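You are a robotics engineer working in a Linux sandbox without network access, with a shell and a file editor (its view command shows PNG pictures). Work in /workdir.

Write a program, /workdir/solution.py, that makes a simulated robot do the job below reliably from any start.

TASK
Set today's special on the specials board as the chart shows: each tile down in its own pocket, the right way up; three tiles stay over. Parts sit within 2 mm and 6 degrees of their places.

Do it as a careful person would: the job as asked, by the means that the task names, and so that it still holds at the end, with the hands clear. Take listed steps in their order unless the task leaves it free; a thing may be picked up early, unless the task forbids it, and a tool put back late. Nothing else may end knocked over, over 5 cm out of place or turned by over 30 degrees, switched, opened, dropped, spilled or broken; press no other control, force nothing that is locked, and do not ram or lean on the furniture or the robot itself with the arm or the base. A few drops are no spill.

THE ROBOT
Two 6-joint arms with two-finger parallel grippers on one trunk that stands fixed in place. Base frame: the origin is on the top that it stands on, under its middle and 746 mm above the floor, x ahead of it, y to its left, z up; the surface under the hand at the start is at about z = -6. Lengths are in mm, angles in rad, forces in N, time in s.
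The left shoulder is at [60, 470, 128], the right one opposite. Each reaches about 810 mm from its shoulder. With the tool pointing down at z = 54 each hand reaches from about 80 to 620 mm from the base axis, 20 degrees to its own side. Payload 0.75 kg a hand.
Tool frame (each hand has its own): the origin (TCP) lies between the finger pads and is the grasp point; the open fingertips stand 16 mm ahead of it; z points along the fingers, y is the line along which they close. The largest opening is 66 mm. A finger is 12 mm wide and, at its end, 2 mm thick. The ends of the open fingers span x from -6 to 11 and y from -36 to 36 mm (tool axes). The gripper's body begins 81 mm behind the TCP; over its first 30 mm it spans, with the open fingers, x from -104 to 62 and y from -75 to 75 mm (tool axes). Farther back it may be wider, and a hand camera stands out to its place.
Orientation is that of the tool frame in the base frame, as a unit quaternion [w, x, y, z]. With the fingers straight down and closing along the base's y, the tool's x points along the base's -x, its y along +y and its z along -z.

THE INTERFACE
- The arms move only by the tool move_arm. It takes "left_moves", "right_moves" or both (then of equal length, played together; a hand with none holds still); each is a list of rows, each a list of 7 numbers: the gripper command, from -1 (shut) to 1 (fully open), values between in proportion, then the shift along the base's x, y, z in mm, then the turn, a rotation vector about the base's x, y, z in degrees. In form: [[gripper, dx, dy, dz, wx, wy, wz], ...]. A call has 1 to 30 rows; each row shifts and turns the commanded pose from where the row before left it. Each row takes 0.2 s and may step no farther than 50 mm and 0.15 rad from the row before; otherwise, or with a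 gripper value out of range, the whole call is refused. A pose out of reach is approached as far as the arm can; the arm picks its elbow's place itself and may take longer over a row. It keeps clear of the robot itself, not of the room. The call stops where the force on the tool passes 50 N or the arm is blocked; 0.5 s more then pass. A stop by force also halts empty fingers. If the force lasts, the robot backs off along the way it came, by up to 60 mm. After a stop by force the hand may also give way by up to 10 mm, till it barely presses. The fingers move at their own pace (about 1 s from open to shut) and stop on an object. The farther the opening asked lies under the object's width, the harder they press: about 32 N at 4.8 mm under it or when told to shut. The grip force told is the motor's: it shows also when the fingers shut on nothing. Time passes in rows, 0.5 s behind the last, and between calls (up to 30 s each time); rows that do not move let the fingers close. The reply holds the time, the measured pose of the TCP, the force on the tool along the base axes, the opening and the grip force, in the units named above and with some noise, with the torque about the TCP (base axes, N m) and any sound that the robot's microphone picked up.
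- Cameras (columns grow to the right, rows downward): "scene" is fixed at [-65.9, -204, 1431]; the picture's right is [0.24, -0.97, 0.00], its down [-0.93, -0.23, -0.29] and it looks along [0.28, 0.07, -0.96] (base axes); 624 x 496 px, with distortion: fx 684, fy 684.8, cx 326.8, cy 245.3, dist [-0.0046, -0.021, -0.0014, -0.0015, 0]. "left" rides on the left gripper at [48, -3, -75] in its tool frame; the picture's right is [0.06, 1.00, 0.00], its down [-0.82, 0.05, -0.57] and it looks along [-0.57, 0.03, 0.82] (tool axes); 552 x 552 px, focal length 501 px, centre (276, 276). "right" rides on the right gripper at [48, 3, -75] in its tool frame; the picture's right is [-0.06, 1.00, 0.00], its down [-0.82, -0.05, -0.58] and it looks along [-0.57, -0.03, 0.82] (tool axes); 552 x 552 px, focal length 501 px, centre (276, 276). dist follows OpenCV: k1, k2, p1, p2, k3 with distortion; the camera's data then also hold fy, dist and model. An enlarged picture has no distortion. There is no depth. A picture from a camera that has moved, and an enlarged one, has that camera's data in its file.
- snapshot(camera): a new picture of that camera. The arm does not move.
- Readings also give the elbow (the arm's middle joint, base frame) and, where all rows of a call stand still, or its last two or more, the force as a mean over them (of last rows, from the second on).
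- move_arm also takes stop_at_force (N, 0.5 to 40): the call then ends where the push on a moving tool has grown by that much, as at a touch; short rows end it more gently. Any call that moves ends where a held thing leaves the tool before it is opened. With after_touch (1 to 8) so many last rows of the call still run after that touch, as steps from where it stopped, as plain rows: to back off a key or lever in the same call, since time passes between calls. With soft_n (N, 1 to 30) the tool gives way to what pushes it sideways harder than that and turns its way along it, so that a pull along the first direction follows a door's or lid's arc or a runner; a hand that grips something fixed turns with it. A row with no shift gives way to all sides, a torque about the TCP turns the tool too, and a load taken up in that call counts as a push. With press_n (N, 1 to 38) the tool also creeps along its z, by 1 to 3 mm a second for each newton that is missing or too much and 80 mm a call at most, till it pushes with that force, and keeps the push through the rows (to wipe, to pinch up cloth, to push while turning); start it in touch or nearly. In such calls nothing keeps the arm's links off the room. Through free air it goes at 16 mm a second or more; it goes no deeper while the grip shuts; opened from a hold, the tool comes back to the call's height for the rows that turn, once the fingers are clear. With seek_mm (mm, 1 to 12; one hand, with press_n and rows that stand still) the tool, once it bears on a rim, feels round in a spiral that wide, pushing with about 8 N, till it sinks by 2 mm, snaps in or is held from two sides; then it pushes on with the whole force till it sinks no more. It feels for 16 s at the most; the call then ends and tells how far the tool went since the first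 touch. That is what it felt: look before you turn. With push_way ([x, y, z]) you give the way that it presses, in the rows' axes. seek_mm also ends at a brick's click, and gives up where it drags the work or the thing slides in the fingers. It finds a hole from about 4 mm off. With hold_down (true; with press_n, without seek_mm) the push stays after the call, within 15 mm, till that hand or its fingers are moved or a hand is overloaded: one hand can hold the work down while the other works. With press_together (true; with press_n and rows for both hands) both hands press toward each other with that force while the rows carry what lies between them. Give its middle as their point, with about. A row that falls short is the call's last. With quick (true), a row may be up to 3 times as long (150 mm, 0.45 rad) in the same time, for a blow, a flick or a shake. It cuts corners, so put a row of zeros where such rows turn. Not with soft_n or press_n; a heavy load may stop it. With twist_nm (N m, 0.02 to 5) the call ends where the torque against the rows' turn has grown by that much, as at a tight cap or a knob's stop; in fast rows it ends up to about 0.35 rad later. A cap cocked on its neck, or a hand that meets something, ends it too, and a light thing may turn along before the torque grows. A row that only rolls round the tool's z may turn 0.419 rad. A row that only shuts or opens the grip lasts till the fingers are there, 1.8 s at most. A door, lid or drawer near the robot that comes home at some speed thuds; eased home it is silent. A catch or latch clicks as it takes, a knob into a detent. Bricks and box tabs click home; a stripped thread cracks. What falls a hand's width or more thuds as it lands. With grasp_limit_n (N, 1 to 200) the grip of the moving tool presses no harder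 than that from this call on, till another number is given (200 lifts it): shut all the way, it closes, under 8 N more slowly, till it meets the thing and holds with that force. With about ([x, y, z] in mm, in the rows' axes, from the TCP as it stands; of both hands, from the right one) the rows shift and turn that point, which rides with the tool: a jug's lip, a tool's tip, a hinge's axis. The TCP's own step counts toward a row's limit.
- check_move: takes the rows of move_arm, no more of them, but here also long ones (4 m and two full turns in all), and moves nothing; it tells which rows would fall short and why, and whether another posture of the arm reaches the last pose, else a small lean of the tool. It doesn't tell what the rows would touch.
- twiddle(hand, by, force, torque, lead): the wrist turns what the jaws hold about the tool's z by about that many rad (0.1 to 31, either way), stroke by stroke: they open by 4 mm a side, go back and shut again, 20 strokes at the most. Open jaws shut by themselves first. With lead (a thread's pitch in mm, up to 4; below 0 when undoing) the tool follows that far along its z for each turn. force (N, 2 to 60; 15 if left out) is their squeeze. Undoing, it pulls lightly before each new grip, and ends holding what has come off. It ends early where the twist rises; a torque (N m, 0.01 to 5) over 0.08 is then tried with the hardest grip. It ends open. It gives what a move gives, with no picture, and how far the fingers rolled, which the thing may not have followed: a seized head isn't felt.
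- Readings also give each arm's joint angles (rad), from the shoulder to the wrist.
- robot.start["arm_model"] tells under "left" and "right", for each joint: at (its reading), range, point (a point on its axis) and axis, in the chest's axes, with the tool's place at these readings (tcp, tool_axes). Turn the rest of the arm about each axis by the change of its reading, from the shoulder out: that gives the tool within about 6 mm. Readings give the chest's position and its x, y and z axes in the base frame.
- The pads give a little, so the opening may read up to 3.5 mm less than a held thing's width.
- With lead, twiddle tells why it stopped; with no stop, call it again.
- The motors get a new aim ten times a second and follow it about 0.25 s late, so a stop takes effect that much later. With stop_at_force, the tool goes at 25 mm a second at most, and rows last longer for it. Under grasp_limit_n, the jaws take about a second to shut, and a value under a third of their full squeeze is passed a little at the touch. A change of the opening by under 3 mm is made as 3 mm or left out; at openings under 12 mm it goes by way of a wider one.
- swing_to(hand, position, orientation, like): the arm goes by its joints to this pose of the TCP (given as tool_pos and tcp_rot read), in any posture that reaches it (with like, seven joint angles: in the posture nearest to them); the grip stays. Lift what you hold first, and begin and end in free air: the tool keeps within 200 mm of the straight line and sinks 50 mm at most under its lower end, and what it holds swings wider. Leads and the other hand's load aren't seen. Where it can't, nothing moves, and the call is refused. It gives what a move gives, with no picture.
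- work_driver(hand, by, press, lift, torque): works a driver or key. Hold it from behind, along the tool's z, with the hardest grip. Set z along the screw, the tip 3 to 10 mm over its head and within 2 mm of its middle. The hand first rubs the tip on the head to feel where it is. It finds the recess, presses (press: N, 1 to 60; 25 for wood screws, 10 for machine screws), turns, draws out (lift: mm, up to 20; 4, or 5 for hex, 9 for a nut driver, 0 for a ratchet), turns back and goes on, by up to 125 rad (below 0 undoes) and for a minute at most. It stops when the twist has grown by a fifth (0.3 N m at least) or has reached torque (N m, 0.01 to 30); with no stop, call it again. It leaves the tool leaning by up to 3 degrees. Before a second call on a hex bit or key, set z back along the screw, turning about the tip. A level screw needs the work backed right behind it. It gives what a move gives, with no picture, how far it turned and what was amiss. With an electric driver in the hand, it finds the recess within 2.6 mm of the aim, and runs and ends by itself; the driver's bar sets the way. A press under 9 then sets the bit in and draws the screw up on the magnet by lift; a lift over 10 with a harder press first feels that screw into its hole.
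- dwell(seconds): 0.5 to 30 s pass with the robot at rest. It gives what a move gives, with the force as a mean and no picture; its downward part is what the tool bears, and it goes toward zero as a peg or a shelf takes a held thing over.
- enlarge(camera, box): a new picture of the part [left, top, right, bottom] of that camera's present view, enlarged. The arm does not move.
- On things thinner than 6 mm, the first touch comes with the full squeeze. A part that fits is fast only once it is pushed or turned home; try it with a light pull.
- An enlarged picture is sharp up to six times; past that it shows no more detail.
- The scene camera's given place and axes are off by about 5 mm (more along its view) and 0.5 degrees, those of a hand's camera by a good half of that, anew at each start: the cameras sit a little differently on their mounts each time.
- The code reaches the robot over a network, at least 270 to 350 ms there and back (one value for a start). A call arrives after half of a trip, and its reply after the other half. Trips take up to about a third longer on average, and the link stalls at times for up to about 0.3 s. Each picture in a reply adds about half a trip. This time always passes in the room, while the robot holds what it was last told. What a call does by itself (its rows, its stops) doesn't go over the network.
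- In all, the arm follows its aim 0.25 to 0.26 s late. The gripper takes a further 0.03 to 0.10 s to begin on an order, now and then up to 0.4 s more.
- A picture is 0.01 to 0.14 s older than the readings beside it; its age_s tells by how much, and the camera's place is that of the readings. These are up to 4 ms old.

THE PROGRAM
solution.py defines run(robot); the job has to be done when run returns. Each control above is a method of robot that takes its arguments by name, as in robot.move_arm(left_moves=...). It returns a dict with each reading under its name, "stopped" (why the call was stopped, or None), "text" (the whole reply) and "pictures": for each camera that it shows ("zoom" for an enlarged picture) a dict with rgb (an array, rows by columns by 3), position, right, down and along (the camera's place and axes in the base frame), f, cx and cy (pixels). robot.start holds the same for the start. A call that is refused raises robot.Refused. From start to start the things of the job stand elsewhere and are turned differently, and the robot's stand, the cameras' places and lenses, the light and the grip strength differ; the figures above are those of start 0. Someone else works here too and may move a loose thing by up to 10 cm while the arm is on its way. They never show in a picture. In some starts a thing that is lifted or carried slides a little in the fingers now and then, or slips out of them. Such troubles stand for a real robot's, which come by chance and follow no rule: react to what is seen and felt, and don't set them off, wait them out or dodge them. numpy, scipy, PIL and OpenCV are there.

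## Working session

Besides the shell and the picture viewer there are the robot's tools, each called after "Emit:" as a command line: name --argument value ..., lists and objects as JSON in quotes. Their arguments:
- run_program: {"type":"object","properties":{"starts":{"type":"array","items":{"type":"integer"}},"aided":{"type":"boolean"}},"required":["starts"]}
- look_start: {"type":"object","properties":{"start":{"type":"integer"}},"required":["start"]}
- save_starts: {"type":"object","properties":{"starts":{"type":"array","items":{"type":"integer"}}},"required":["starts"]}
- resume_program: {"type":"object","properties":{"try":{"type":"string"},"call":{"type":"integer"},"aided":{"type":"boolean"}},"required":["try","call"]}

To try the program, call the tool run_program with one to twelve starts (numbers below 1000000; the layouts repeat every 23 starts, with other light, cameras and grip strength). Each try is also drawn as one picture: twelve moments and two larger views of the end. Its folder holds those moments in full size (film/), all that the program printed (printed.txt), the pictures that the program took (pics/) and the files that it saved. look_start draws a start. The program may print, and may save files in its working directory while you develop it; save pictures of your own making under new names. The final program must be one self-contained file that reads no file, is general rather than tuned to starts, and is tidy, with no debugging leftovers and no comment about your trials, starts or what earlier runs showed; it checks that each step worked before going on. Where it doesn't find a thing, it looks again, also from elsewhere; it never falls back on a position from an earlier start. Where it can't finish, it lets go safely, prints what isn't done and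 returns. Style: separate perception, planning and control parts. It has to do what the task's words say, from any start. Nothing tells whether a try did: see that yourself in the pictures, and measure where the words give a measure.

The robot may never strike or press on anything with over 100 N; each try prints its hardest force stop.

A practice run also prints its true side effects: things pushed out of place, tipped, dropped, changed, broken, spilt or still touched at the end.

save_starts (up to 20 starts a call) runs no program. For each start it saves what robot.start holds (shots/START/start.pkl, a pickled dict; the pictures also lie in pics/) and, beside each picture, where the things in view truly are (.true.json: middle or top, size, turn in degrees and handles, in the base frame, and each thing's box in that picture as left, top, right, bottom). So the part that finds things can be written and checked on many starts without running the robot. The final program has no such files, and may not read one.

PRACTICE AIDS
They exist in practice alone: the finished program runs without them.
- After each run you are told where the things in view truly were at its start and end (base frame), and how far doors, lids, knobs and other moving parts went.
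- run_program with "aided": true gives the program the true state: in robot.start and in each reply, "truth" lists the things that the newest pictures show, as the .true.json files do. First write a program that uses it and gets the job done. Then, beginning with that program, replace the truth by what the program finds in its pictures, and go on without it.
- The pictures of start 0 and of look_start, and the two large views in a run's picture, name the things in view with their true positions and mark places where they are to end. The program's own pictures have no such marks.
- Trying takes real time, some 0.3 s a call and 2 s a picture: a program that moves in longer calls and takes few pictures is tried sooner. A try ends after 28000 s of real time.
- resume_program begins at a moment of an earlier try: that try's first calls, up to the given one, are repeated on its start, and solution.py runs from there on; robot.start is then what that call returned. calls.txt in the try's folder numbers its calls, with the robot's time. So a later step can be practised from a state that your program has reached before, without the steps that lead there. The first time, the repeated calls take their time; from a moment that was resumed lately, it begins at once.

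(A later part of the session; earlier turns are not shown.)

```bash
cd /workdir && cat src/f_world.py src/g_plan.py src/h_arm.py
```

```text
# ======================================================================================
# Planning: what is known of the work
# ======================================================================================

@dataclass(eq=False)
class Tile:
    glyph: Glyph
    frame: np.ndarray
    exact: bool               # measured on its edges, not just taken to lie level

    @property
    def overturned(self):
        return upper_side(self.frame) is not FRONT


def is_down(frame, seat):
    """Whether a tile lies in its seat with no corner up on the pocket's rim."""
    corners = rectangle(*TILE[:2] / 2)
    miss = apply(inverse(seat) @ frame, corners) - corners
    return abs(miss).max() < POCKET_DEPTH and miss[:, 2].max() < POCKET_DEPTH / 2


class World:
    def __init__(self, board):
        self.board = board
        self.chart = None
        self.loose = []
        self.seated = set()

    @property
    def table(self):
        return self.board[2, 3] - BOARD_HEIGHT

    @property
    def open_cells(self):
        return [cell for cell in self.chart.cells if cell not in self.seated]

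    @property
    def overturned(self):
        return [tile for tile in self.loose if tile.overturned]

    def seat(self, cell, board=None):
        """The pose of a tile that is down in this pocket."""
        board = self.board if board is None else board
        return board @ pose(position=pocket_middle(cell) + UP * (TILE[2] - POCKET_DEPTH))

    def over_board(self, frame, margin=0.0):
        return (abs(apply(inverse(self.board), frame[:3, 3])[:2]) < np.add(BOARD_HALF, margin)).all()

    def tile_frames(self, but=None):
        return [tile.frame for tile in self.loose if tile is not but] + list(map(self.seat, self.seated))

    def tile_solids(self, but=None):
        return [tile_corners(frame, 1.0) for frame in self.tile_frames(but)]

    def tiles_in(self, picture, solids):
        """The tiles in a picture but those known to be seated, measured where they are close enough."""
        tiles = []
        for face in find_faces(picture, self.chart.glyphs, [self.chart.corners(self.table), *solids]):
            frame = level_pose(picture, face, self.seat(CELLS[0])[2, 3])
            if any(distance(self.seat(cell), frame) < (9 if face.glyph else 20) for cell in self.seated
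                   if face.glyph in (None, self.chart.cells[cell])):
                continue
            if not self.over_board(frame):
                frame = level_pose(picture, face, self.table + 1.4 * TILE[2])
            near = face.glyph and np.linalg.norm(frame[:3, 3] - picture.eye) < 260
            measured = measure_tile(picture, face.glyph, face_poses(picture, face)) if near else None
            if measured is not None:
                tiles.append(Tile(face.glyph, measured, True))
            elif abs(level_scale(picture, face, frame[2, 3]) - 1) < (0.3 if face.glyph else 0.15):
                tiles.append(Tile(face.glyph, frame, False))
        return tiles

    def note(self, picture, blanks=()):
        """Brings the loose tiles up to date, and returns those in the picture; blanks are overturned ones."""
        if picture is None:
            return []
        seen = [Tile(None, frame, True) for frame in blanks if frame is not None]
        seen += self.tiles_in(picture, [tile_corners(blank.frame) for blank in seen])
        for tile in seen:
            rivals = [other for other in self.loose if other not in seen
                      and distance(other.frame, tile.frame) < (30 if other.glyph is tile.glyph else 20)]
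            if tile.glyph or tile.exact or not rivals:
                self.loose = [other for other in self.loose if other not in rivals] + [tile]
        return seen

    def cells_shown_set(self, picture):
        """The cells whose tiles a picture from above shows in their places."""
        height = self.seat(CELLS[0])[2, 3]
        return {cell for face in find_faces(picture, self.chart.glyphs)
                for cell, glyph in self.chart.cells.items()
                if face.glyph is glyph and misfit(level_pose(picture, face, height), self.seat(cell)) < 3}

    def count(self, glyph):
        """How many tiles with this glyph are known, loose or seated."""
        seated = [self.chart.cells[cell] for cell in self.seated]
        return [*seated, *(tile.glyph for tile in self.loose)].count(glyph)

    def forget(self, tile):
        self.loose = [other for other in self.loose if other is not tile]

    def board_in(self, picture, guess, doubt=1.0, solids=()):
        """The board's pose in a picture, within a few times doubt (mm) of the guess.

        It is the guess itself where too little of the board is in view, and None if it lies elsewhere.
        """
        spread = [doubt, doubt, 0.7, 0.004, 0.004, 0.005 * doubt]
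        fit = fit_board(picture, guess, spread, self.seated, [*self.tile_solids(), *solids], 3 + doubt)
        if fit.support > 0.65:
            return fit.frame
        return guess if fit.in_view < 16 else None

    def is_seated(self, tile, cell, board):
        return tile.glyph is self.chart.cells[cell] and is_down(tile.frame, self.seat(cell, board))

# ======================================================================================
# Planning: clearance, routes, views and grasps
# ======================================================================================

FINGER_ROOM = 6.0             # between an open finger and the tile
GRIP_DEPTH = 10.0             # of the fingertips under the tile's face
TRAVEL_HEIGHT = 64.0          # of the fingertips over the table
CARRY_HEIGHT = 57.0           # of a held tile's underside
HAND_MARGIN = 12.0
FOOT_ZONE = 200.0             # within this radius of an arm's foot its hand hasn't room for every turn
LEANS = (0.0, 0.14, -0.14, 0.28, -0.28, 0.42, -0.42, 0.56, -0.56)
GRIP_STYLES = (               # cant, twist, offset from the middle, cost against the square of a lean
    (0.0, 0.0, 0, 0.0), (0.0, 0.0, 8, 0.1), (0.0, 0.0, -8, 0.1), (0.2, 0.0, 0, 0.4), (-0.2, 0.0, 0, 0.4),
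    (0.0, 0.4, 4, 0.4), (0.0, 0.4, -4, 0.4), (0.0, -0.4, 4, 0.4), (0.0, -0.4, -4, 0.4))
HAND_OVER_COST = 0.2
CALIBRATION_VIEWS = (         # roll, lean, cant, length of the view
    (-2.4, -0.45, -0.3, 220), (-1.8, 0.35, 0.3, 230), (-1.3, -0.45, 0.3, 220),
    (-0.45, 0.35, -0.3, 230), (0.0, 0.3, 0.0, 330), (0.45, 0.35, 0.3, 230),
    (1.3, -0.45, -0.3, 220), (1.8, 0.35, -0.3, 230), (2.4, -0.45, 0.3, 220))


def box_points(low, high):
    return np.array(list(itertools.product(*np.linspace(low, high, 3).T)))


HAND = np.vstack([box_points([-40, -78, -130], [40, 78, -60]), box_points([-115, -28, -150], [-40, 28, -85]),
                  box_points([-40, -30, -230], [66, 30, -70])])


@dataclass
class Box:
    frame: np.ndarray
    low: tuple
    high: tuple
    rounding: float = 0.0

    def distance_to(self, points):
        local = apply(inverse(self.frame), points)
        return np.linalg.norm(local - np.clip(local, self.low, self.high), axis=1).min() - self.rounding


def clearance(points, boxes):
    return min((box.distance_to(points) for box in boxes), default=np.inf)


def tool_turn(heading, lean=0.0, cant=0.0):
    """The tool pointing down, its camera looking along heading, leant that way and canted aside."""
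    return turn(UP * heading) @ turn([0, -lean, 0]) @ turn([cant, 0, 0]) @ DOWN


class Grip:
    """A way to hold a tile from the side that is up. Seating needs the middle of its top and bottom edges."""

    def __init__(self, side, quarter, lean, cant=0.0, twist=0.0, offset=0.0, cost=0.0):
        heading = quarter * np.pi / 2
        rotation = tool_turn(heading + twist, lean, cant)
        depth = GRIP_DEPTH - 5 * abs(np.sin(lean)) - 5 * abs(cant)
        fingertip = turn(UP * heading) @ [offset * side.size[quarter % 2] / TILE[quarter % 2], 0, -depth]
        self.pose = side.pose @ pose(rotation, fingertip - rotation @ FINGERTIP)
        self.width = side.size[1 - quarter % 2]
        self.span = (self.width + 10 * abs(twist) + 10 * abs(cant)) / np.cos(twist)
        self.seats = side is FRONT and not (cost or quarter % 2)
        self.cost = cost + lean ** 2 + (0 if self.seats else HAND_OVER_COST)
        self.tipping = self.leeway = 0.0


class TippingGrip(Grip):
    """The hand leans back to take the tile, and forward to put it down, which tips it onto its next side."""

    def __init__(self, side):
        super().__init__(side, 0, -0.5, offset=6 * (side is BACK))
        self.cost = 0.0
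        self.tipping = 1.32 if side is BACK else 1.15
        self.leeway = 20.0        # how much lower than usual the hand's body may come


def grips_from(side):
    grips = [Grip(side, quarter, lean, *style) for style in GRIP_STYLES for lean in LEANS for quarter in range(4)]
    return sorted(grips if side is FRONT else [TippingGrip(side), *grips], key=lambda grip: grip.cost)


GRIPS = {side: grips_from(side) for side in (FRONT, *BLANK_SIDES)}


def come_to_rest(frame):
    """The pose into which a tile that stands on an edge drops back."""
    corners = tile_corners(frame)
    pivot = corners[np.argsort(corners[:, 2])[:2]].mean(axis=0)
    rotation = turn(UP * heading_of(top_of(frame))) @ top_of(frame)[:3, :3].T
    return pose(rotation, pivot - rotation @ pivot) @ frame


def grounded(rotation):
    """The pose of a tile that is turned like this and rests on the origin."""
    corners = tile_corners(pose(rotation))
    return pose(rotation, -np.r_[corners[:, :2].mean(axis=0), corners[:, 2].min()])


def view_pose(model, point, length, rotation):
    """The tool's pose that shows the point in the part of the picture that the fingers leave free."""
    return pose(rotation, point - rotation @ apply(model.mount, unit([0, -0.15, 1]) * length))


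@dataclass
class Grasp:
    model: ArmModel
    tool: np.ndarray
    grip: Grip
    cost: float


class Planner:
    def __init__(self, models, world):
        self.models, self.world = models, world

    def obstacles(self):
        """The layer that the tiles lie in, the robot's post, its arms' feet and the chart."""
        table = self.world.table
        boxes = [Box(pose(), (-2e3, -2e3, -1e3), (2e3, 2e3, table + 35)), Box(pose(), (0, 0, 0), (0, 0, 1e3), 38)]
        boxes += [Box(pose(position=model.shoulder), (0, 0, -130), (0, 0, -10), 60) for model in self.models]
        if self.world.chart:
            corners = self.world.chart.corners(table)
            across, upward = corners[[1, 3]] - corners[0]
            axes = np.transpose(unit([across, upward, np.cross(across, upward)]))
            size = np.linalg.norm([across, upward], axis=1)
            boxes.append(Box(pose(axes, corners[0]), (0, 0, -120), (*size, 0)))
        return boxes

    def posture(self, model, tool, spare=8.0, seed=None):
        """The joints for a pose of the tool, if it is in reach and the hand is clear there."""
        if clearance(apply(tool, HAND), self.obstacles()) < HAND_MARGIN + spare / 2:
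            return None
        return model.joints_for(tool, seed, spare)

    def reaches(self, model, tool, spare):
        """Whether the hand can come down to a pose and rise from it."""
        return all(self.posture(model, shifted(tool, UP * height), spare * share) is not None
                   for height, share in ((0, 1.0), (50, 0.3)))

    def by_nearness(self, point):
        return sorted(self.models, key=lambda model: np.linalg.norm(model.shoulder - point))

    def porch(self, model, joints):
        """The stop, if any is needed, by which the hand comes straight in toward its arm's foot or goes out."""
        tool = model.tool(joints)
        outward, radius = model.from_foot(tool)
        if radius > FOOT_ZONE - 25:
            return []
        stop = self.posture(model, shifted(tool, outward * (FOOT_ZONE - radius) + UP * 15), 0, joints)
        return [] if stop is None else [stop]

    def route(self, model, start, goal):
        """Joints from start to goal on which the hand stays clear: straight, else by a detour."""
        obstacles = self.obstacles()
        needed = min(HAND_MARGIN, clearance(apply(model.tool(start), HAND), obstacles) - 2)
        first, last = [start, *self.porch(model, start)], [*self.porch(model, goal), goal]
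        middle = (start + goal) / 2
        rotation = model.tool(middle)[:3, :3]
        detours = (self.posture(model, pose(rotation, [x, y * model.outward, z]), seed=middle)
                   for z in (90, 200) for x, y in ((300, 260), (380, 420), (300, 120)))
        for stops in itertools.chain([[]], ([stop] for stop in detours if stop is not None)):
            legs = [model.line(*ends) for ends in itertools.pairwise(first + stops + last)]
            if all(legs) and all(clearance(apply(model.tool(joints), HAND), obstacles) >= needed
                                 for joints in itertools.chain(*legs)):
                return list(itertools.chain(*legs))
        return None

    def rest(self, model):
        """A posture beside the robot's post, out of the other arm's way and of the scene camera's view."""
        return model.joints_for(pose(tool_turn(-2.6 * model.outward), [40, 290 * model.outward, 250]))

    def view(self, model, point, length, liked):
        """The joints that show the point from this far, with the tool turned most as liked."""
        heading = heading_of(liked @ DOWN)
        turns = [tool_turn(heading + change, lean) for change in np.arange(-6, 6) * np.pi / 6
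                 for lean in (-0.6, -0.3, 0.0, 0.3)]
        for rotation in sorted([liked, *turns], key=lambda other: -np.trace(other @ liked.T)):
            tool = view_pose(model, point, length, rotation)
            shortfall = self.world.table + TRAVEL_HEIGHT - apply(tool, FINGERTIP)[2]
            joints = self.posture(model, shifted(tool, UP * max(shortfall, 0)))
            if joints is not None:
                return joints
        return None

    def calibration_views(self, model):
        """Postures over the near half of the board that differ in every joint."""
        point = apply(self.world.board, [-30 * model.outward, -25, 0])
        for roll, lean, cant, length in CALIBRATION_VIEWS:
            rotation = tool_turn(model.bearing(point) + roll * model.outward, lean, cant * model.outward)
            tool = view_pose(model, point, length, rotation)
            joints = self.posture(model, tool, 20)
            hand = apply(inverse(self.world.board) @ tool, HAND)
            if joints is not None and hand[:, 1].max() < BOARD_HALF[1] + 30:
                yield joints

    def next_move(self, failures, busy):
        """The loose tile to move next and its cell; busy is the model of the arm that is at work."""
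        def cost(move):
            tile, cell = move
            seat = self.world.seat(cell)
            model = self.by_nearness(tile.frame[:3, 3])[0]
            blocked = any(distance(other.frame, seat) < 45 for other in self.world.loose if other is not tile)
            return (blocked, failures[cell] // 2, not self.world.over_board(tile.frame), model is not busy,
                    -np.linalg.norm(seat[:3, 3] - model.shoulder))

        def stretch(tile, cell):
            seat = self.world.seat(cell)
            if self.world.over_board(tile.frame):
                return distance(seat, tile.frame)
            return np.sum((seat[:3, 3] - self.by_nearness(tile.frame[:3, 3])[0].shoulder) ** 2)

        moves = []
        for glyph in self.world.chart.glyphs:
            tiles = [tile for tile in self.world.loose if tile.glyph is glyph]
            cells = [cell for cell in self.world.open_cells if self.world.chart.cells[cell] is glyph]
            if tiles and cells:
                pairs = linear_sum_assignment([[stretch(tile, cell) for cell in cells] for tile in tiles])
                moves += [(tiles[tile], cells[cell]) for tile, cell in zip(*pairs)]
        return min(moves, key=cost, default=None)

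    def grasps(self, tile, cell, dislike=lambda model, grip, direct: 0.0, spare=18.0):
        """The grasps of a tile bound for this cell, if for any, best first."""
        boxes = [Box(frame, -TILE * [0.5, 0.5, 1], TILE * [0.5, 0.5, 0]) for frame in self.world.tile_frames(tile)]
        if not self.world.over_board(tile.frame):
            boxes.append(Box(self.world.board, -np.r_[BOARD_HALF, BOARD_HEIGHT], np.r_[BOARD_HALF, 0]))
        found = []
        seat = self.world.seat(cell) if cell else tile.frame
        for grip in GRIPS[upper_side(tile.frame)]:
            while found and found[0].cost <= grip.cost:
                yield found.pop(0)
            tool, seating = tile.frame @ grip.pose, seat @ grip.pose
            for model in self.models:
                if not self.reaches(model, shifted(tool, UP * grip.leeway), spare):
                    continue
                room = clearance(apply(tool, finger_points(grip.span + 2 * FINGER_ROOM)), boxes)
                direct = grip.seats and self.reaches(model, seating, spare)
                rolls = model.roll(tool) ** 2 + direct * model.roll(seating) ** 2
                cost = (grip.cost + HAND_OVER_COST * (grip.seats and not direct)
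                        + dislike(model, grip, direct) + 0.15 * max(0, 3 - room) + 0.001 * rolls)
                bisect.insort(found, Grasp(model, tool, grip, cost), key=lambda grasp: grasp.cost)
        yield from found

    def free_places(self):
        """Level poses on the bare table between the robot and the board, spot by spot."""
        board = self.world.board
        for gap, aside in itertools.product((55, 85, 115), sorted(range(-140, 141, 35), key=abs)):
            position = apply(board, [aside, -BOARD_HALF[1] - gap, -BOARD_HEIGHT])
            if all(np.linalg.norm(frame[:3, 3] - position) > 72 for frame in self.world.tile_frames()):
                yield [flat_pose(position, heading_of(board) + eighth * np.pi / 4)
                       for eighth in (0, 4, 1, -1, 3, -3, 2, -2)]

    def best_place(self, model, hold, cell, attitude, spare, leeway=0.0):
        """Where to put down a tile that is held and turned like this, so that it is best taken on."""
        def cost(place):
            onward = next(self.grasps(Tile(None, come_to_rest(place @ touching), True), cell, spare=24), None)
            return onward.cost if onward else 1.0

        touching = grounded(attitude)
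        options = []
        for places in self.free_places():
            options += [(cost(place) + 0.001 * len(options), place @ touching) for place in places
                        if self.reaches(model, shifted(place @ touching @ hold, UP * leeway), spare)]
            options.sort(key=lambda option: option[0])
            if options and options[0][0] < 0.12:
                break
        return options[0][1] if options else None

    def resting_place(self, model, hold, cell, grip):
        """Where to put down a held tile: tipped if the grip is for that, else as level as the arm can."""
        level = upper_side(pose(DOWN) @ inverse(hold)).pose[:3, :3].T
        lean = np.cross(UP, level @ hold[:3, 2])
        ways = ((turn([0, -grip.tipping, 0]) @ level, 18, grip.leeway),
                (turn(0.4 * lean) @ level, 10), (turn(0.7 * lean) @ level, 2))
        places = (self.best_place(model, hold, cell, *way) for way in ways)
        return next((place for place in places if place is not None), None)

# ======================================================================================
# Control: one arm
# ======================================================================================

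FRICTION = np.array([4.5, 12.5, 6.5, 0.0, 0.0, 3.0]) / 1000     # how far a command leads a moving joint
LEAST_STEP = np.array([0.6, 1.0, 1.0, 2.0, 2.0, 4.0]) / 1000
SHOULDER = np.eye(len(JOINTS))[1]
SAG = SHOULDER * 0.065 / 1000                                   # for each mm that the wrist reaches out
FIRM_PUSH = 14.0              # N, well over what the joints' friction feigns
ROW_SHIFT, ROW_TURN, ROWS_IN_A_CALL = 48.0, 0.145, 30


class Mishap(Exception):
    """A step didn't work out."""


TROUBLES = (Mishap, np.linalg.LinAlgError, cv2.error)


def call(robot, control, **arguments):
    try:
        return getattr(robot, control)(**arguments)
    except robot.Refused as refusal:
        raise Mishap(f"{control} was refused: {refusal}") from None


class Arm:
    """Each move starts from the readings, so what the soft joints leave undone doesn't add up."""

    def __init__(self, robot, side):
        self.robot, self.side = robot, side
        self.model = ArmModel(robot.start, side)
        self.lead = np.zeros(len(JOINTS))
        self.opening = OPEN
        self.read(robot.start)

    @property
    def tool(self):
        return self.model.tool(self.joints)

    @property
    def holding(self):
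        return self.gap > self.opening + 4

    def read(self, reply):
        angles = np.array(reply[f"{self.side}_joint angles"])[JOINTS]
        told, jacobian = self.model.chain(angles)
        finer = np.linalg.lstsq(jacobian[:3], reply[f"{self.side}_tool_pos"] - told[:3, 3], rcond=None)[0]
        self.joints = angles + finer
        self.gap = reply[f"{self.side}_finger_gap"]
        self.push = reply[f"{self.side}_contact_force"][2]

    def picture(self):
        picture = Picture(call(self.robot, "snapshot", camera=self.side)["pictures"][self.side])
        joints = self.model.told_joints(picture.camera @ inverse(self.model.told_mount), self.joints)
        self.joints = self.joints if joints is None else joints
        self.model.place_camera(picture, self.joints, self.gap)
        return picture

    def rows(self, steps):
        gripper = 2 * self.opening / OPEN - 1
        return {f"{self.side}_moves": [np.r_[gripper, step[:3], np.degrees(step[3:])].tolist() for step in steps]}

    def clears_foot(self, tool, spare):
        """Whether the robot, which keeps the hand off the arm's foot, lets it come down to this pose."""
        outward, radius = self.model.from_foot(tool)
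        if radius > FOOT_ZONE + 40:
            return True
        stops = [self.model.joints_for(shifted(tool, outward * out + UP * up))
                 for out, up in ((110, 100), (-spare, 45), (-spare, 20), (-spare, -2))]
        if any(joints is None for joints in stops):
            return False
        commands = map(self.command_for, [*np.linspace(self.joints, stops[0], 4), *stops[1:]])
        steps = [difference(command, before) for before, command in itertools.pairwise(commands)]
        return "fall short" not in call(self.robot, "check_move", **self.rows(steps))["text"]

    def play(self, steps):
        for first in range(0, len(steps), ROWS_IN_A_CALL):
            reply = call(self.robot, "move_arm", **self.rows(steps[first:first + ROWS_IN_A_CALL]))
            self.read(reply)
            if reply["stopped"]:
                raise Mishap(reply["stopped"])

    def command_for(self, joints):
        wrist = apply(self.model.tool(joints), WRIST) - self.model.shoulder
        return self.model.chain(joints + self.lead - SAG * np.hypot(*wrist[:2]))[0]

    def follow(self, path):
        commands = [self.command_for(self.joints)]
        for before, joints in itertools.pairwise([self.joints, *path]):
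            self.lead = np.where(abs(joints - before) > LEAST_STEP, np.sign(joints - before) * FRICTION, self.lead)
            commands.append(self.command_for(joints))
        steps = []
        for before, command in itertools.pairwise(commands):
            step = difference(command, before)
            parts = int(max(np.linalg.norm(step[:3]) / ROW_SHIFT, np.linalg.norm(step[3:]) / ROW_TURN)) + 1
            steps += [step / parts] * parts
        self.play(steps)

    def way_to(self, goal):
        """Joints for a short, straight move, or None."""
        joints = self.model.joints_for(goal, self.joints)
        return None if joints is None else self.model.line(self.joints, joints)

    def lift(self, height):
        """Goes up, slanting away from the arm's foot where that is near; at full stretch, by the shoulder."""
        outward, radius = self.model.from_foot(self.tool)
        goal = shifted(self.tool, (UP + 0.35 * outward * (radius < FOOT_ZONE)) * height)
        self.follow(self.way_to(goal) or [self.joints - SHOULDER * height / radius])

    def creep(self, step):
        """A step of a few mm; the wrist, which moves in jerks, only joins in where it has to turn."""
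        jacobian = self.model.chain(self.joints + self.model.errors[:6])[1]
        count = 6 if np.linalg.norm(step[3:]) > 0.009 else 3
        change = np.linalg.solve(jacobian[:count, :count], step[:count])
        self.follow([self.joints + np.pad(change, (0, 6 - count)) / max(1.0, abs(change).max() / 0.1)])

    def settle(self, goal, tolerance):
        """Brings the tool to a pose in free air, sideways to within the tolerance if it will."""
        if distance(goal, self.tool) > 6:
            path = self.way_to(goal)
            if not path:
                raise Mishap("a pose is out of reach")
            self.follow(path)
        nearest = np.inf
        for _ in range(8):
            miss = difference(goal, self.tool)
            nearest = min(nearest, distance(goal, self.tool))
            there = np.hypot(*miss[:2]) < tolerance and abs(miss[2]) < 1 + tolerance
            if (there and np.linalg.norm(miss[3:]) < 0.016) or self.push > FIRM_PUSH:
                break
            self.creep(0.7 * miss)
        if nearest > 4 + tolerance:
            raise Mishap("the hand is held off its goal")

    def lower(self, goal, stride):
        """Goes down to a pose in strides, or till it bears on something; returns the height left."""
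        stalls = 0
        while stalls < 2 and self.push < FIRM_PUSH and self.tool[2, 3] > goal[2, 3] + 1.0:
            height = self.tool[2, 3]
            step = difference(goal, self.tool)
            step *= min(0.8, stride / -step[2])
            self.creep(step)
            stalls = stalls + 1 if height - self.tool[2, 3] < -0.3 * step[2] else 0
        return self.tool[2, 3] - goal[2, 3]

    def pause(self):
        self.play([np.zeros(6)] * 3)

    def set_opening(self, opening):
        self.opening = float(opening)
        self.pause()
```

```bash
cd /workdir && cat src/i_job.py; cat dev/inject2.py; cat dev/trace.py; cat dev/ed.py
```

```text
# ======================================================================================
# Control: the job
# ======================================================================================

WORK_MIDDLE = flat_pose([380, 0, 12], -np.pi / 2)       # the board is sought around here, facing the robot
SCENE_PATCHES = list(itertools.product((245, 535), (435, 145, -145, -435)))
HAND_SEARCHES = [[(x, y, roll) for y in range(-495, 496, 165)] for roll in (0.0, 2.0) for x in (190, 380, 570)]
AROUND = ((0, 0, 0.0), (0, 0, 1.6), (70, 0, -1.6), (0, 70, 0.0), (-70, 0, 1.6), (0, -70, 2.8))
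CLOSE_VIEW, WIDE_VIEW = 170.0, 320.0
MOST_MOVES, MOST_MISHAPS = 72, 25


class Job:
    def __init__(self, robot):
        self.robot = robot
        self.arms = {arm.model: arm for arm in (Arm(robot, "left"), Arm(robot, "right"))}
        self.world = World(WORK_MIDDLE)
        self.planner = Planner(list(self.arms), self.world)
        self.scene_correction = pose()
        self.mishaps = 0
        self.failures = Counter()
        self.grips_tried = Counter()
        self.hand_overs = Counter()
        self.arm = None       # the arm at work; the other one rests
        self.held = None      # the tile in its hand, with its pose in the tool frame
        self.grip = None      # and how it was taken
        self.searches = itertools.cycle(HAND_SEARCHES)

    # ---- moving about

    def lift_needed(self, frame):
        """How far a tile in this pose has to rise to be carried."""
        return self.world.table + CARRY_HEIGHT - tile_corners(frame)[:, 2].min()

    def rise(self):
        shortfall = self.world.table + TRAVEL_HEIGHT - apply(self.arm.tool, FINGERTIP)[2]
        if self.held:
            shortfall = self.lift_needed(self.arm.tool @ self.held.frame)
        if shortfall > 6:
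            self.arm.lift(shortfall)

    def travel(self, joints):
        self.rise()
        path = None if joints is None else self.planner.route(self.arm.model, self.arm.joints, joints)
        if not path:
            raise Mishap("the hand has no clear way")
        self.arm.follow(path)

    def use(self, model):
        """Puts this arm to work, or none, after taking the one at work to its rest."""
        if self.arm and self.arm.model is not model:
            self.travel(self.planner.rest(self.arm.model))
        self.arm = self.arms.get(model)

    # ---- looking

    def zoom(self, points):
        """The scene camera's enlarged picture of these points, if it has them in view."""
        self.use(None)
        scene = Picture(self.robot.start["pictures"]["scene"])
        pixels = np.clip(scene.project(apply(inverse(self.scene_correction), points)), 0, scene.grey.shape[::-1])
        if np.ptp(pixels, axis=0).min() < 30:
            return None
        box = [int(edge) for edge in (*pixels.min(axis=0), *pixels.max(axis=0))]
        picture = Picture(call(self.robot, "enlarge", camera="scene", box=box)["pictures"]["zoom"])
        picture.camera = self.scene_correction @ picture.camera
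        return picture

    def look_from(self, model, joints):
        self.use(model)
        self.travel(joints)
        return self.arm.picture()

    def look(self, point, length, models=None, liked=None, roll=0.0):
        """A hand's picture of the point, by the first of these arms that can take one."""
        for model in models or self.planner.by_nearness(point):
            rotation = tool_turn(model.bearing(point) + roll, -0.3) if liked is None else liked
            joints = self.planner.view(model, point, length, rotation)
            if joints is not None:
                return self.look_from(model, joints)
        return None

    def board_pictures(self):
        self.use(None)
        yield Picture(call(self.robot, "snapshot", camera="scene")["pictures"]["scene"])
        for model in self.arms:
            yield self.look(WORK_MIDDLE[:3, 3], 420, [model], tool_turn(0.0, -0.15))

    def find_board(self):
        """Finds the board, and calibrates both arms and the scene camera on it."""
        for overview in filter(None, self.board_pictures()):
            self.world.board = search_board(overview, WORK_MIDDLE, 200, 0.6)
            views = [(model, self.look_from(model, joints), self.arm.joints)
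                     for model in self.arms for joints in self.planner.calibration_views(model)]
            board = calibrate_on_views(list(self.arms), views, self.world.board)
            if board is not None:
                break
        else:
            raise Mishap("the board wasn't found")
        self.world.board = board
        picture = self.zoom(apply(board, rectangle(170, 170)))
        if picture:
            fit = fit_board(picture, search_board(picture, board, 70, 0.1), [30] * 3 + [1e-3, 1e-3, 0.1])
            if fit.support > 0.5:
                self.scene_correction = board @ inverse(fit.frame)

    def find_board_again(self):
        for roll in (0.0, 1.6, -1.6):
            picture = self.look(self.world.board[:3, 3], WIDE_VIEW, [self.arm.model], roll=roll)
            solids = [tile_corners(self.arm.tool @ self.held.frame, 4)] if self.held else []
            guess = picture and search_board(picture, self.world.board, 130, 0.6, solids)
            fit = picture and fit_board(picture, guess, [10, 10, 0.1, 1e-4, 1e-4, 0.1], self.world.seated,
                                        solids + [tile_corners(self.world.seat(cell, guess), 3) for cell in self.world.seated], 8)
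            if fit and fit.support > 0.65:
                self.world.board = fit.frame
                return
        raise Mishap("the board is no longer to be seen")

    def chart_pictures(self):
        board = self.world.board
        for half in (190, 280, 420):
            yield self.zoom(apply(board, box_corners([-half, BOARD_HALF[1], -20], [half, 190 + half, half + 20])))
        for model, aside in itertools.product(self.arms, (40, 140, 240)):
            position = apply(board, [-aside * model.outward, -180, 245])
            toward = apply(board, [0, 2 * BOARD_HALF[1], 0]) - position
            joints = self.planner.posture(model, pose(tool_turn(np.arctan2(toward[1], toward[0]), 0.3), position))
            if joints is not None:
                yield self.look_from(model, joints)

    def find_chart(self):
        self.world.chart = next(filter(None, map(read_chart, filter(None, self.chart_pictures()))), None)
        if self.world.chart is None:
            raise Mishap("the chart couldn't be read")

    def search(self, places, enough):
        """Looks at these places (x, y, roll of the hand) till the test says that it is enough."""
        for x, y, roll in places:
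            if not enough():
                picture = self.look(np.array([x, y, self.world.table + TILE[2]]), WIDE_VIEW, roll=roll)
                blanks = find_overturned(picture, self.world.table) if picture and self.mishaps else []
                self.world.note(picture, blanks)

    def survey(self):
        for x, y in SCENE_PATCHES:
            self.world.note(self.zoom(rectangle(170, 170) + [x, y, self.world.table + TILE[2]]))

    def search_everywhere(self):
        """Seeks a tile to move, by the hands' cameras and the scene camera in turn."""
        for places in itertools.islice(self.searches, len(HAND_SEARCHES)):
            self.search(places, self.next_move)
            if not self.next_move():
                self.survey()
            if self.next_move():
                return
        raise Mishap("not all tiles were found")

    # ---- taking a tile

    def sight_tile(self, picture, tile):
        """The tile as measured anew in this picture."""
        self.world.forget(tile)
        blanks = [measure_overturned(picture, tile.frame, self.world.table)] if picture and tile.overturned else []
        matches = [other for other in self.world.note(picture, blanks)
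                   if other.glyph is tile.glyph and other.exact and distance(other.frame, tile.frame) < 45]
        return min(matches, key=lambda other: distance(other.frame, tile.frame), default=None)

    def plan_grasp(self, tile, cell):
        """Chooses a grasp and puts its arm to work."""
        def dislike(model, grip, direct):
            return (0.015 * (self.arms[model] is not self.arm) + 0.12 * self.grips_tried[cell, model, grip]
                    + (0 if direct else 0.15 * self.hand_overs[cell]))

        for spare in (18, 6):
            for grasp in self.planner.grasps(tile, cell, dislike, spare):
                self.use(grasp.model)
                if self.arm.clears_foot(grasp.tool, spare / 4):
                    return grasp
        self.world.forget(tile)
        raise Mishap("a tile is out of reach")

    def approach(self, tile, cell):
        """Brings the open fingers over the tile, looking at it on the way."""
        grasp = self.plan_grasp(tile, cell)
        for liked in (grasp.tool[:3, :3], None):
            seen = self.sight_tile(self.look(top_of(tile.frame)[:3, 3], CLOSE_VIEW, [grasp.model], liked), tile)
            if seen:
                break
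        for _ in range(3):
            if seen is None:
                break
            tile, grasp = seen, self.plan_grasp(seen, cell)
            over = shifted(grasp.tool, top_of(tile.frame)[:3, 2] * (GRIP_DEPTH + 10))
            self.grips_tried[cell, grasp.model, grasp.grip] += 1
            self.arm.opening = grasp.grip.span + 2 * FINGER_ROOM
            self.travel(self.planner.posture(grasp.model, shifted(over, UP * 20), 0))
            self.arm.settle(over, 2.0)
            seen = self.sight_tile(self.arm.picture(), tile)
            if seen and misfit(seen.frame, tile.frame) < 5:
                return seen, replace(grasp, tool=seen.frame @ inverse(tile.frame) @ grasp.tool)
        raise Mishap("a tile isn't where it was")

    def take(self, tile, cell):
        tile, grasp = self.approach(tile, cell)
        self.arm.settle(shifted(grasp.tool, top_of(tile.frame)[:3, 2] * (GRIP_DEPTH + 1)), 1.2)
        if self.arm.lower(grasp.tool, 7.0) > 4.5:
            raise Mishap("the fingers don't get down beside a tile")
        self.arm.set_opening(grasp.grip.width - 12)
        self.world.forget(tile)
        if not grasp.grip.width - 4.5 < self.arm.gap < grasp.grip.span + 1.5:
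            raise Mishap("the fingers didn't close on a tile's edges")
        self.held = Tile(tile.glyph, inverse(self.arm.tool) @ tile.frame, False)
        self.grip = grasp.grip
        self.rise()

    # ---- putting it down

    def check_grip(self):
        if not self.arm.holding:
            raise Mishap("a tile has slipped out of the fingers")

    def sight_held(self):
        """Measures how the tile sits in the hand; returns the picture."""
        glyph = self.held.glyph
        for _ in range(2):
            self.check_grip()
            picture = self.arm.picture()
            expected = self.arm.tool @ self.held.frame
            guesses = [frame for face in find_faces(picture, [glyph]) if face.glyph
                       for frame in face_poses(picture, face) if distance(frame, expected) < 25]
            frame = measure_tile(picture, glyph, guesses or [expected], held=True)
            if frame is not None and np.linalg.norm(frame[:3, 3] - apply(self.arm.tool, FINGERTIP)) < 26:
                self.held.frame = inverse(self.arm.tool) @ frame
                return picture
            self.arm.pause()
        raise Mishap("the tile doesn't show in the hand")

    def sight_both(self, board):
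        """Measures the held tile and the board in one picture; returns the board, or None if it has moved."""
        picture = self.sight_held()
        return self.world.board_in(picture, board, solids=[tile_corners(self.arm.tool @ self.held.frame, 1)])

    def tool_for(self, place, height=0.0):
        return shifted(place, UP * height) @ inverse(self.held.frame)

    def carry_over(self, place):
        self.travel(self.planner.posture(self.arm.model, self.tool_for(place, self.lift_needed(place)), 0))

    def can_seat(self, cell):
        """Whether the tile is held by the middle of its top and bottom edges, and the arm reaches its seat."""
        fingertip = apply(inverse(self.held.frame), FINGERTIP)
        return (abs(self.held.frame[1, 1]) > 0.98 and abs(fingertip[0]) < 7
                and self.planner.reaches(self.arm.model, self.tool_for(self.world.seat(cell)), 8))

    def try_seat(self, cell, board):
        """One go at lowering the held tile from just over its pocket; returns the board as last seen."""
        self.arm.settle(self.tool_for(self.world.seat(cell, board), POCKET_DEPTH + 3), 1.5)
        board = self.sight_both(board)
        if board is None:
            return None
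        seat = self.world.seat(cell, board)
        self.arm.settle(self.tool_for(seat, POCKET_DEPTH + 2), 0.6)
        self.arm.lower(self.tool_for(seat, -0.8), 3.5)
        return self.sight_both(board)

    def insert(self, cell):
        """Lowers the held tile into its pocket, till a picture shows that it is down."""
        for found_anew in (False, True, True, True):
            if found_anew:
                self.find_board_again()
            self.carry_over(self.world.seat(cell))
            board = self.sight_both(self.world.board)
            if board is None or board is self.world.board and not found_anew:
                continue
            self.arm.settle(self.tool_for(self.world.seat(cell, board), TILE[2] + 5), 1.8)
            for _ in range(3):
                board = self.try_seat(cell, board)
                if board is None:
                    break
                if is_down(self.arm.tool @ self.held.frame, self.world.seat(cell, board)):
                    return
                self.arm.lift(POCKET_DEPTH + 2)
        raise Mishap("a tile doesn't go into its pocket")

    def set_aside(self, cell):
        """Puts the held tile on the table, where it can be taken anew or by the other arm, and returns it."""
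        place = self.planner.resting_place(self.arm.model, inverse(self.held.frame), cell, self.grip)
        if place is None:
            raise Mishap("there is no room to put a tile down")
        self.carry_over(place)
        self.arm.settle(self.tool_for(place, TILE[1] + 4), 3.0)
        height = self.arm.lower(self.tool_for(place, -1.0), 6.0)
        self.check_grip()
        if height > TILE[2] / 2:
            self.world.loose.append(Tile(None, place, False))
            raise Mishap("something lies where a tile was to be put down")
        self.let_go()
        return self.world.loose[-1]

    def let_go(self):
        if self.held and self.arm.holding:
            self.world.loose.append(Tile(self.held.glyph, come_to_rest(self.arm.tool @ self.held.frame), False))
        self.held = None
        self.arm.set_opening(min(max(self.arm.gap, TILE[1]) + 2 * FINGER_ROOM, OPEN))

    def check_seat(self, cell):
        """Looks closely whether the cell's tile lies down in its pocket, from a second side if need be."""
        self.world.seated.discard(cell)
        models = [self.arm.model, *self.arms] if self.arm else None
        for liked in (self.arm and self.arm.tool[:3, :3], tool_turn(heading_of(self.world.board) + np.pi / 2, -0.15)):
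            picture = self.look(self.world.seat(cell)[:3, 3], CLOSE_VIEW - 20, models, liked)
            seen = self.world.note(picture)
            board = self.world.board_in(picture, self.world.board, 3.0) if picture else None
            if board is None:
                self.find_board_again()
                continue
            self.world.board = flat_pose([*board[:2, 3], self.world.board[2, 3]], heading_of(board))
            for tile in seen:
                if tile.exact and self.world.is_seated(tile, cell, board):
                    self.world.forget(tile)
                    self.world.seated.add(cell)
                    return True
        return False

    # ---- the whole job

    def move_tile(self, tile, cell):
        """Takes a tile to its pocket, by way of the table where it needs another grip or the other hand."""
        for _ in range(4):
            self.take(tile, cell)
            self.sight_held()
            if self.can_seat(cell):
                break
            self.hand_overs[cell] += 1
            tile = self.set_aside(cell)
        else:
            raise Mishap("no grip takes a tile to its pocket")
        self.insert(cell)
        self.let_go()
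        if not self.check_seat(cell):
            raise Mishap("a tile doesn't lie in its pocket")

    def turn_over(self, tile):
        """Tips an overturned tile onto its next side, or takes it to where there is room for that."""
        self.take(tile, None)
        tile = self.set_aside(None)
        del self.grips_tried[None, self.arm.model, self.grip]
        self.sight_tile(self.look(top_of(tile.frame)[:3, 3], CLOSE_VIEW + 50, [self.arm.model]), tile)
        if not any(distance(other.frame, tile.frame) < 60 for other in self.world.loose):
            raise Mishap("a tile isn't where it was put")

    def recover(self, cell, glyph, count):
        """Empties the hand, then looks around it till as many tiles with the glyph as before are known."""
        if self.arm is None:
            return
        self.arm.pause()
        if self.held and self.arm.holding:
            self.set_aside(cell)
        else:
            self.let_go()
        x, y = self.arm.tool[:2, 3]
        self.search([(x + dx, y + dy, roll) for dx, dy, roll in AROUND],
                    lambda: self.world.overturned or self.world.count(glyph) >= count)

    def next_move(self):
        if self.world.overturned:
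            return self.world.overturned[-1], None
        return self.planner.next_move(self.failures, self.arm and self.arm.model)

    def inspect(self):
        """Checks the finished board from above, and from close by where that leaves a doubt."""
        picture = self.zoom(apply(self.world.board, rectangle(150, 150)))
        for cell in sorted(self.world.seated - (self.world.cells_shown_set(picture) if picture else set())):
            self.check_seat(cell)

    def attempt(self, step, *arguments):
        """Runs a step and tells whether it worked; too many mishaps end the job."""
        try:
            step(*arguments)
        except TROUBLES:
            self.mishaps += 1
            if self.mishaps > MOST_MISHAPS:
                raise
            return False
        return True

    def insist(self, step):
        """Runs a step, and once more if it didn't work."""
        if not self.attempt(step):
            step()

    def clear_view(self):
        for model in (*self.arms, None):
            self.use(model)

    def make_move(self, tile, cell):
        count = self.world.count(tile.glyph)
        step = (self.move_tile, tile, cell) if cell else (self.turn_over, tile)
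        if not self.attempt(*step):
            self.failures[cell] += 1
            while not self.attempt(self.recover, cell, tile.glyph, count):
                pass

    def work(self):
        for step in (self.clear_view, self.find_board, self.find_chart, self.survey):
            self.insist(step)
        for _ in range(MOST_MOVES):
            if not self.next_move():
                self.insist(self.search_everywhere)
            self.make_move(*self.next_move())
            while not self.world.open_cells:
                if self.attempt(self.inspect) and not self.world.open_cells:
                    return
        raise Mishap("the moves lead nowhere")

    def empty_hand(self):
        """Sets a tile that is still held on whatever lies under it."""
        if self.held and self.arm.holding:
            height = tile_corners(self.arm.tool @ self.held.frame)[:, 2].min() - self.world.table
            with suppress(Mishap):
                self.arm.lower(shifted(self.arm.tool, -UP * height), 3.0)
            self.let_go()

    def withdraw(self):
        self.use(None)


def run(robot):
    job = Job(robot)
    for step in (job.work, job.empty_hand, job.withdraw):
        try:
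            step()
        except TROUBLES as trouble:
            print(f"Stopped: {trouble}.")
    if job.world.chart is None:
        print("Not done: no tile is set.")
    elif job.world.open_cells:
        print("Not done:", ", ".join(f"row {row + 1} pocket {column + 1}" for row, column in job.world.open_cells))
    else:
        print("The board is set as the chart shows.")

# ---------------- development only: made-up drops that overturn the tile
_rng=np.random.default_rng();_I=dict(ins=0)
MOST_MISHAPS=40
_ins=Job.insert
def _ins2(self,cell):
    _I['ins']+=1
    if _I['ins'] in (1,4,8,12,16):
        for _ in range(200):
            m=self.arm.model;lean=_rng.uniform(.6,.85);w=self.world
            p=w.seat(cell)[:3,3];p=p+(self.arm.tool[:3,3]-p)*_rng.uniform(0,1);p[2]=w.table+_rng.uniform(100,130)
            j=self.planner.posture(m,pose(tool_turn(m.bearing(p)+_rng.uniform(-1,1),lean),p),15)
            if j is not None and self.planner.route(m,self.arm.joints,j): break
        self.travel(j);o=self.arm.opening;self.arm.set_opening(56);self.arm.set_opening(o);_p('INJECT drop',_s(self.arm.tool))
        raise Mishap('made-up slip')
    return _ins(self,cell)
Job.insert=_ins2

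# ---------------- development tracing (not part of the final program)
import pickle as _pk, time as _tm, traceback as _tb, functools as _ft
np.set_printoptions(suppress=True,precision=2,linewidth=200)
_F=open('trace.txt','w');_LOG=[];_S=dict(n=0,t=0,depth=0,job=None)
def _p(*a): print(f"{_S['n']:4d} {_S['t']:6.1f} "+' '*_S['depth'],*a,file=_F,flush=True)
def _d(a,b): d=difference(a,b);return np.r_[d[:3],np.degrees(d[3:])].round(1)
_TXT=['REUBEN','ON RYE',' $850 ']
def _g(g):
    ch=_S['job'].world.chart
    return next((_TXT[c[0]][c[1]] for c,x in ch.cells.items() if x is g),'?')
def _s(x):
    if isinstance(x,Tile) and x.overturned: return f"<#{upper_side(x.frame).size[2]:.0f} {_s(top_of(x.frame))}>"
    if isinstance(x,Tile): return f"<{_g(x.glyph)}{'!' if x.exact else ''} {_s(x.frame)}>"
    if isinstance(x,np.ndarray) and x.shape==(4,4): return f"{x[:3,3].round(1)} h{np.degrees(heading_of(x if x[2,2]>0 else x[:3,:3]@DOWN)):.1f} t{np.degrees(np.arccos(min(1,abs(x[2,2])))):.1f}"
    if isinstance(x,np.ndarray) and x.shape==(3,3): return 'R'
    if isinstance(x,Grasp): return f"G({x.model.side} {_s(x.tool)} w{x.grip.span:.0f}c{x.cost:.2f})"
    if isinstance(x,Fit): return f"Fit({_s(x.frame)} s{x.support:.2f} n{x.count})"
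    if isinstance(x,ArmModel): return x.side
    if isinstance(x,(list,tuple)): return '('+','.join(map(_s,x))+')'
    if isinstance(x,(Picture,Job,Arm,World,Planner,Face,Chart)): return type(x).__name__[0]
    if isinstance(x,Glyph): return _g(x)
    if isinstance(x,float): return f'{x:.1f}'
    return str(x)
def _wrap(o,name,enter=True,args=True,post=None):
    f=o[name] if isinstance(o,dict) else getattr(o,name,None)
    if f is None: return
    @_ft.wraps(f)
    def g(*a,**k):
        if enter: _p(name,*(map(_s,a[1:]) if args else ()))
        _S['depth']+=1;n0=_S['n']
        try: r=f(*a,**k)
        except Mishap as e:
            if not getattr(e,'told',0): e.told=1;_p('MISHAP',e)
            raise
        finally: _S['depth']-=1
        if post: _p(name,f'[{_S["n"]-n0}]',post(r,*a))
        elif r is not None or not enter: _p(name,'->',_s(r))
        return r
    o.__setitem__(name,g) if isinstance(o,dict) else setattr(o,name,g)
for _n in 'find_board find_chart find_board_again search_everywhere move_tile take insert set_aside let_go check_seat recover inspect empty_hand withdraw look turn_over'.split(): _wrap(Job,_n)
for _n in 'sight_tile plan_grasp'.split(): _wrap(Job,_n,False)
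_wrap(Job,'sight_held',False,post=lambda r,j,*a:f"{j.held.frame[:3,3].round(1)} {np.degrees(turn_vector(j.held.frame[:3,:3]@DOWN@turn(UP*np.pi*(j.held.frame[1,1]<0)))).round(1)} gap {j.arm.gap}")
_wrap(Job,'sight_both',False,post=lambda r,j,b:None if r is None else f"tile-seat {_d(j.arm.tool@j.held.frame,j.world.seat(_S['cell'],r))} seat-known {_d(j.world.seat(_S['cell'],r),j.world.seat(_S['cell']))}")
_mt=Job.move_tile
def _move_tile(self,tile,cell): _S['cell']=cell;return _mt(self,tile,cell)
Job.move_tile=_move_tile
_wrap(World,'note',False)
_wrap(World,'is_seated',False,post=lambda r,w,t,c,b:f"{r} {_g(t.glyph)} {_d(t.frame,w.seat(c,b)) if distance(t.frame,w.seat(c,b))<20 else ''}")
_wrap(Arm,'settle',False,post=lambda r,a,g,t:_d(a.tool,g))
_wrap(Arm,'lower',False,post=lambda r,a,g,t:_d(a.tool,g))
_wrap(Arm,'set_opening',False,post=lambda r,a,o:f'{o} gap {a.gap}')
_wrap(Planner,'resting_place',False)
_cf=Arm.clears_foot
def _clears(s,t,sp):
    r=_cf(s,t,sp)
    if not r:_p('nofoot')
    return r
Arm.clears_foot=_clears
_wrap(globals(),'fit_board',False)
_wrap(globals(),'read_chart',False,post=lambda r,p:r and f"{len(r.cells)} {len(r.glyphs)} {r.corners(_S['job'].world.table).round().ravel()}")
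_wrap(globals(),'calibrate',False,post=lambda r,m,s,b:f"{_s(r[0])} {len(r[1])}/{len(s)} "+' '.join(str((x.errors*([1e3]*6+[1]*3+[1e3]*3)).round(1)) for x in m))
_pic=Arm.picture
def _picture(self):
    p=_pic(self);_LOG[-1]['cam']=(p.camera,p.fingers,self.tool);return p
Arm.picture=_picture
_init=Job.__init__
def _jinit(self,r): _S['job']=self;_init(self,r)
Job.__init__=_jinit
class _Robot:
    def __init__(s,r): s.r=r;s.start=r.start;s.Refused=r.Refused
    def __getattr__(s,n):
        def f(**k):
            r=getattr(s.r,n)(**k);_S['n']+=1;_S['t']=r.get('clock',_S['t'])
            _LOG.append(dict(n=_S['n'],name=n,kw=k,reply={**r,'pictures':{c:{a:b for a,b in p.items() if a!='rgb'} for c,p in r['pictures'].items()}}))
            if r.get('stopped'): _p('STOPPED',r['stopped'])
            extra=[l for l in r['text'].splitlines() if n=='move_arm' and not l.startswith(('clock','left','right','chest','truth','stops so far'))]
            if extra: _p('TEXT',extra)
            return r
        return f
_run=run
def run(robot):
    t=_tm.time()
    try: _run(_Robot(robot))
    except Exception as e: _p(_tb.format_exc());print('CRASH (see trace.txt)',repr(e))
    finally:
        _p('END real',round(_tm.time()-t),'cpu',round(_tm.process_time()));_pk.dump((robot.start,_LOG),open('log.pkl','wb'))
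def sub(f,a,b,n=1):
    f='/workdir/src/'+f
    t=open(f).read();assert a in t,(f,a);open(f,'w').write(t.replace(a,b,n))
def between(f,a,b,new):
    """replace from the start of a up to (not including) b"""
    f='/workdir/src/'+f
    t=open(f).read();i=t.index(a);j=t.index(b,i+1) if b else len(t);open(f,'w').write(t[:i]+new+t[j:])
```

```bash
cd /workdir && cp -r src dev/src_022b && for f in src/b_picture.py src/c_board.py src/d_tiles.py src/e_model.py; do echo "## $f"; awk 'length>100 {print NR": "$0}' $f; done
```

```text
## src/b_picture.py
61:                 cv2.fillConvexPoly(mask, cv2.convexHull(np.round(self.project(corners)).astype(np.int32)), 1)
75:     """Looks up to reach (mm) across each edge: which are in view, which found, where, and across."""
90:     peaks = (slope > np.roll(slope, 1, axis=1)) & (slope >= np.roll(slope, -1, axis=1)) & (abs(offsets) <= span)
127:         points, tangents, rises, layer_of, weights = map(np.array, zip(*edges_from(apply(inverse(frame), picture.eye))))
128:         in_view, found, pixels, normal = find_edges(picture, layers, apply(frame, points), tangents @ frame[:3, :3].T,
132:         points, pixels, normal, weights = points[found], pixels[found], normal[found], weights[found]
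## src/c_board.py
36:         rgb[(abs(x - middle[0]) < POCKET_HALF[0]) & (abs(y - middle[1]) < POCKET_HALF[1])] = (90, 93, 97)
75:         outset, height = min(steps, key=lambda step: (step[0] - across) / max(eye[2] - step[1], 1.0))
## src/d_tiles.py
32:     """Bars with a glyph beside them, as (light ink?, [bar's left end, right end, glyph's middle])."""
129:     patch = cv2.GaussianBlur(cv2.resize(patch, FACE_SIZE, interpolation=cv2.INTER_AREA), (0, 0), 0.9)
135:     shading = cv2.morphologyEx(patch[..., 0], cv2.MORPH_OPEN if light else cv2.MORPH_CLOSE, np.ones((19, 19)))
144:     """The worst local difference of two patches: near 1 where one has a stroke that the other lacks."""
146:         return cv2.GaussianBlur(first - cv2.dilate(second, np.ones((3, 3))), (0, 0), 1.0)[2:-2, 2:-2].max()
155:         glyph_middle, flat[2] = (0, BAR_Y + 2 * BAR_HALF[0]), flat[:2].mean(axis=0) + (flat[1] - flat[0])[::-1] * [-1, 1]
179:     """The marked face, if it looks like that of any level tile: ink in the middle of an even ground."""
186:     colours = [np.median(sample(picture.rgb, mapped(homography, strip)), axis=(0, 1)) + 12 for strip in strips]
192:     """The map from the chart's mm to the picture that lays its frame on warm colour, and its marks."""
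207:                 options.append((sample(warmth, mapped(homography, ring), 0).mean(), homography, window))
213:     field = sample(picture.grey, mapped(homography, plane_grid(np.arange(-12, 12), np.arange(-16, 16))))
215:     slate = np.median(sample(picture.grey, mapped(homography, plane_grid(np.arange(-12, 12), [-25.5, 24]))))
221:     _, turns, shifts, _ = cv2.solvePnPGeneric(corners, mapped(homography, corners[:, :2]), picture.matrix,
223:     return [picture.camera @ pose(turn(vector), shift.ravel()) for vector, shift in zip(turns, shifts)
238:         if sample(hidden, mapped(to_picture, plane_grid(range(-15, 16, 3), range(-18, 19, 3))), 1).any():
269:         if all(np.linalg.norm(mapped(np.linalg.inv(other.homography), middle)) > 30 for other in distinct):
276:     middle, left, right = picture.at_height(mapped(face.homography, [[0, 0], [-10, 0], [10, 0]]), height)
291:     """How far a tile's corners in one pose lie from those in another, at the most along any axis."""
337:     """A tile's pose from a close picture, or None; of fits that are about as good, the most level one."""
341:     fits = [fit_edges(picture, layers, tile_edges, guess, [15] * 3 + [0.3] * 3, np.geomspace(reach, 1.0, 4))
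350:     """A side of a tile, with its frame in the tile's and the tile's size along that frame's axes."""
376:     """Whether the top of a tile in this pose would be evenly red or bright, but for so much shade."""
386:     """Poses of tiles whose tops would be the even rectangles that the picture shows at about a height."""
408:     """The distinct poses near the guesses in which a tile's edges fit the picture, the likeliest first."""
417:     fits = [fit_edges(picture, layers, box_edges, guess, [15] * 3 + [0.2] * 3, np.geomspace(reach, 1.0, 5))
438:     guesses = [nudged(top, step) @ inverse(top) @ expected for step in (np.zeros(6), *steps, *-steps)]
439:     guesses += [guess for guess in blank_guesses(picture, table + 30) if distance(top_of(guess), top) < 45]
## src/e_model.py
69:         """The readings near seed at which the robot tells this pose of the tool, if there are any."""
85:             seed = [-self.outward * self.bearing(wrist), 0.2, 1.5, 0.0, 1.5, self.outward * self.roll(frame)]
98:                 for seed, position in zip(np.linspace(start, goal, count)[1:], np.linspace(*ends, count)[1:])]
104:     finger = np.vstack([box_corners([-2.5, -0.5, 16], [10, 3, 17]), box_corners([-16, -0.5, -61], [29, 16, -60])])
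110:     return np.array([[FINGERTIP[0] + x * (5.1 + 0.2 * back), side * (gap / 2 + 2 + 0.13 * back), FINGERTIP[2] - back]
130:             values = least_squares(lambda trial: np.r_[misses(trial, chosen).ravel(), trial], values,
138:     """Calibrates on views (model, picture, joints) of the board; returns it, or None if too few show it.
140:     Each round's models tell better where to look for the board, so more of the slanting views join in.
```

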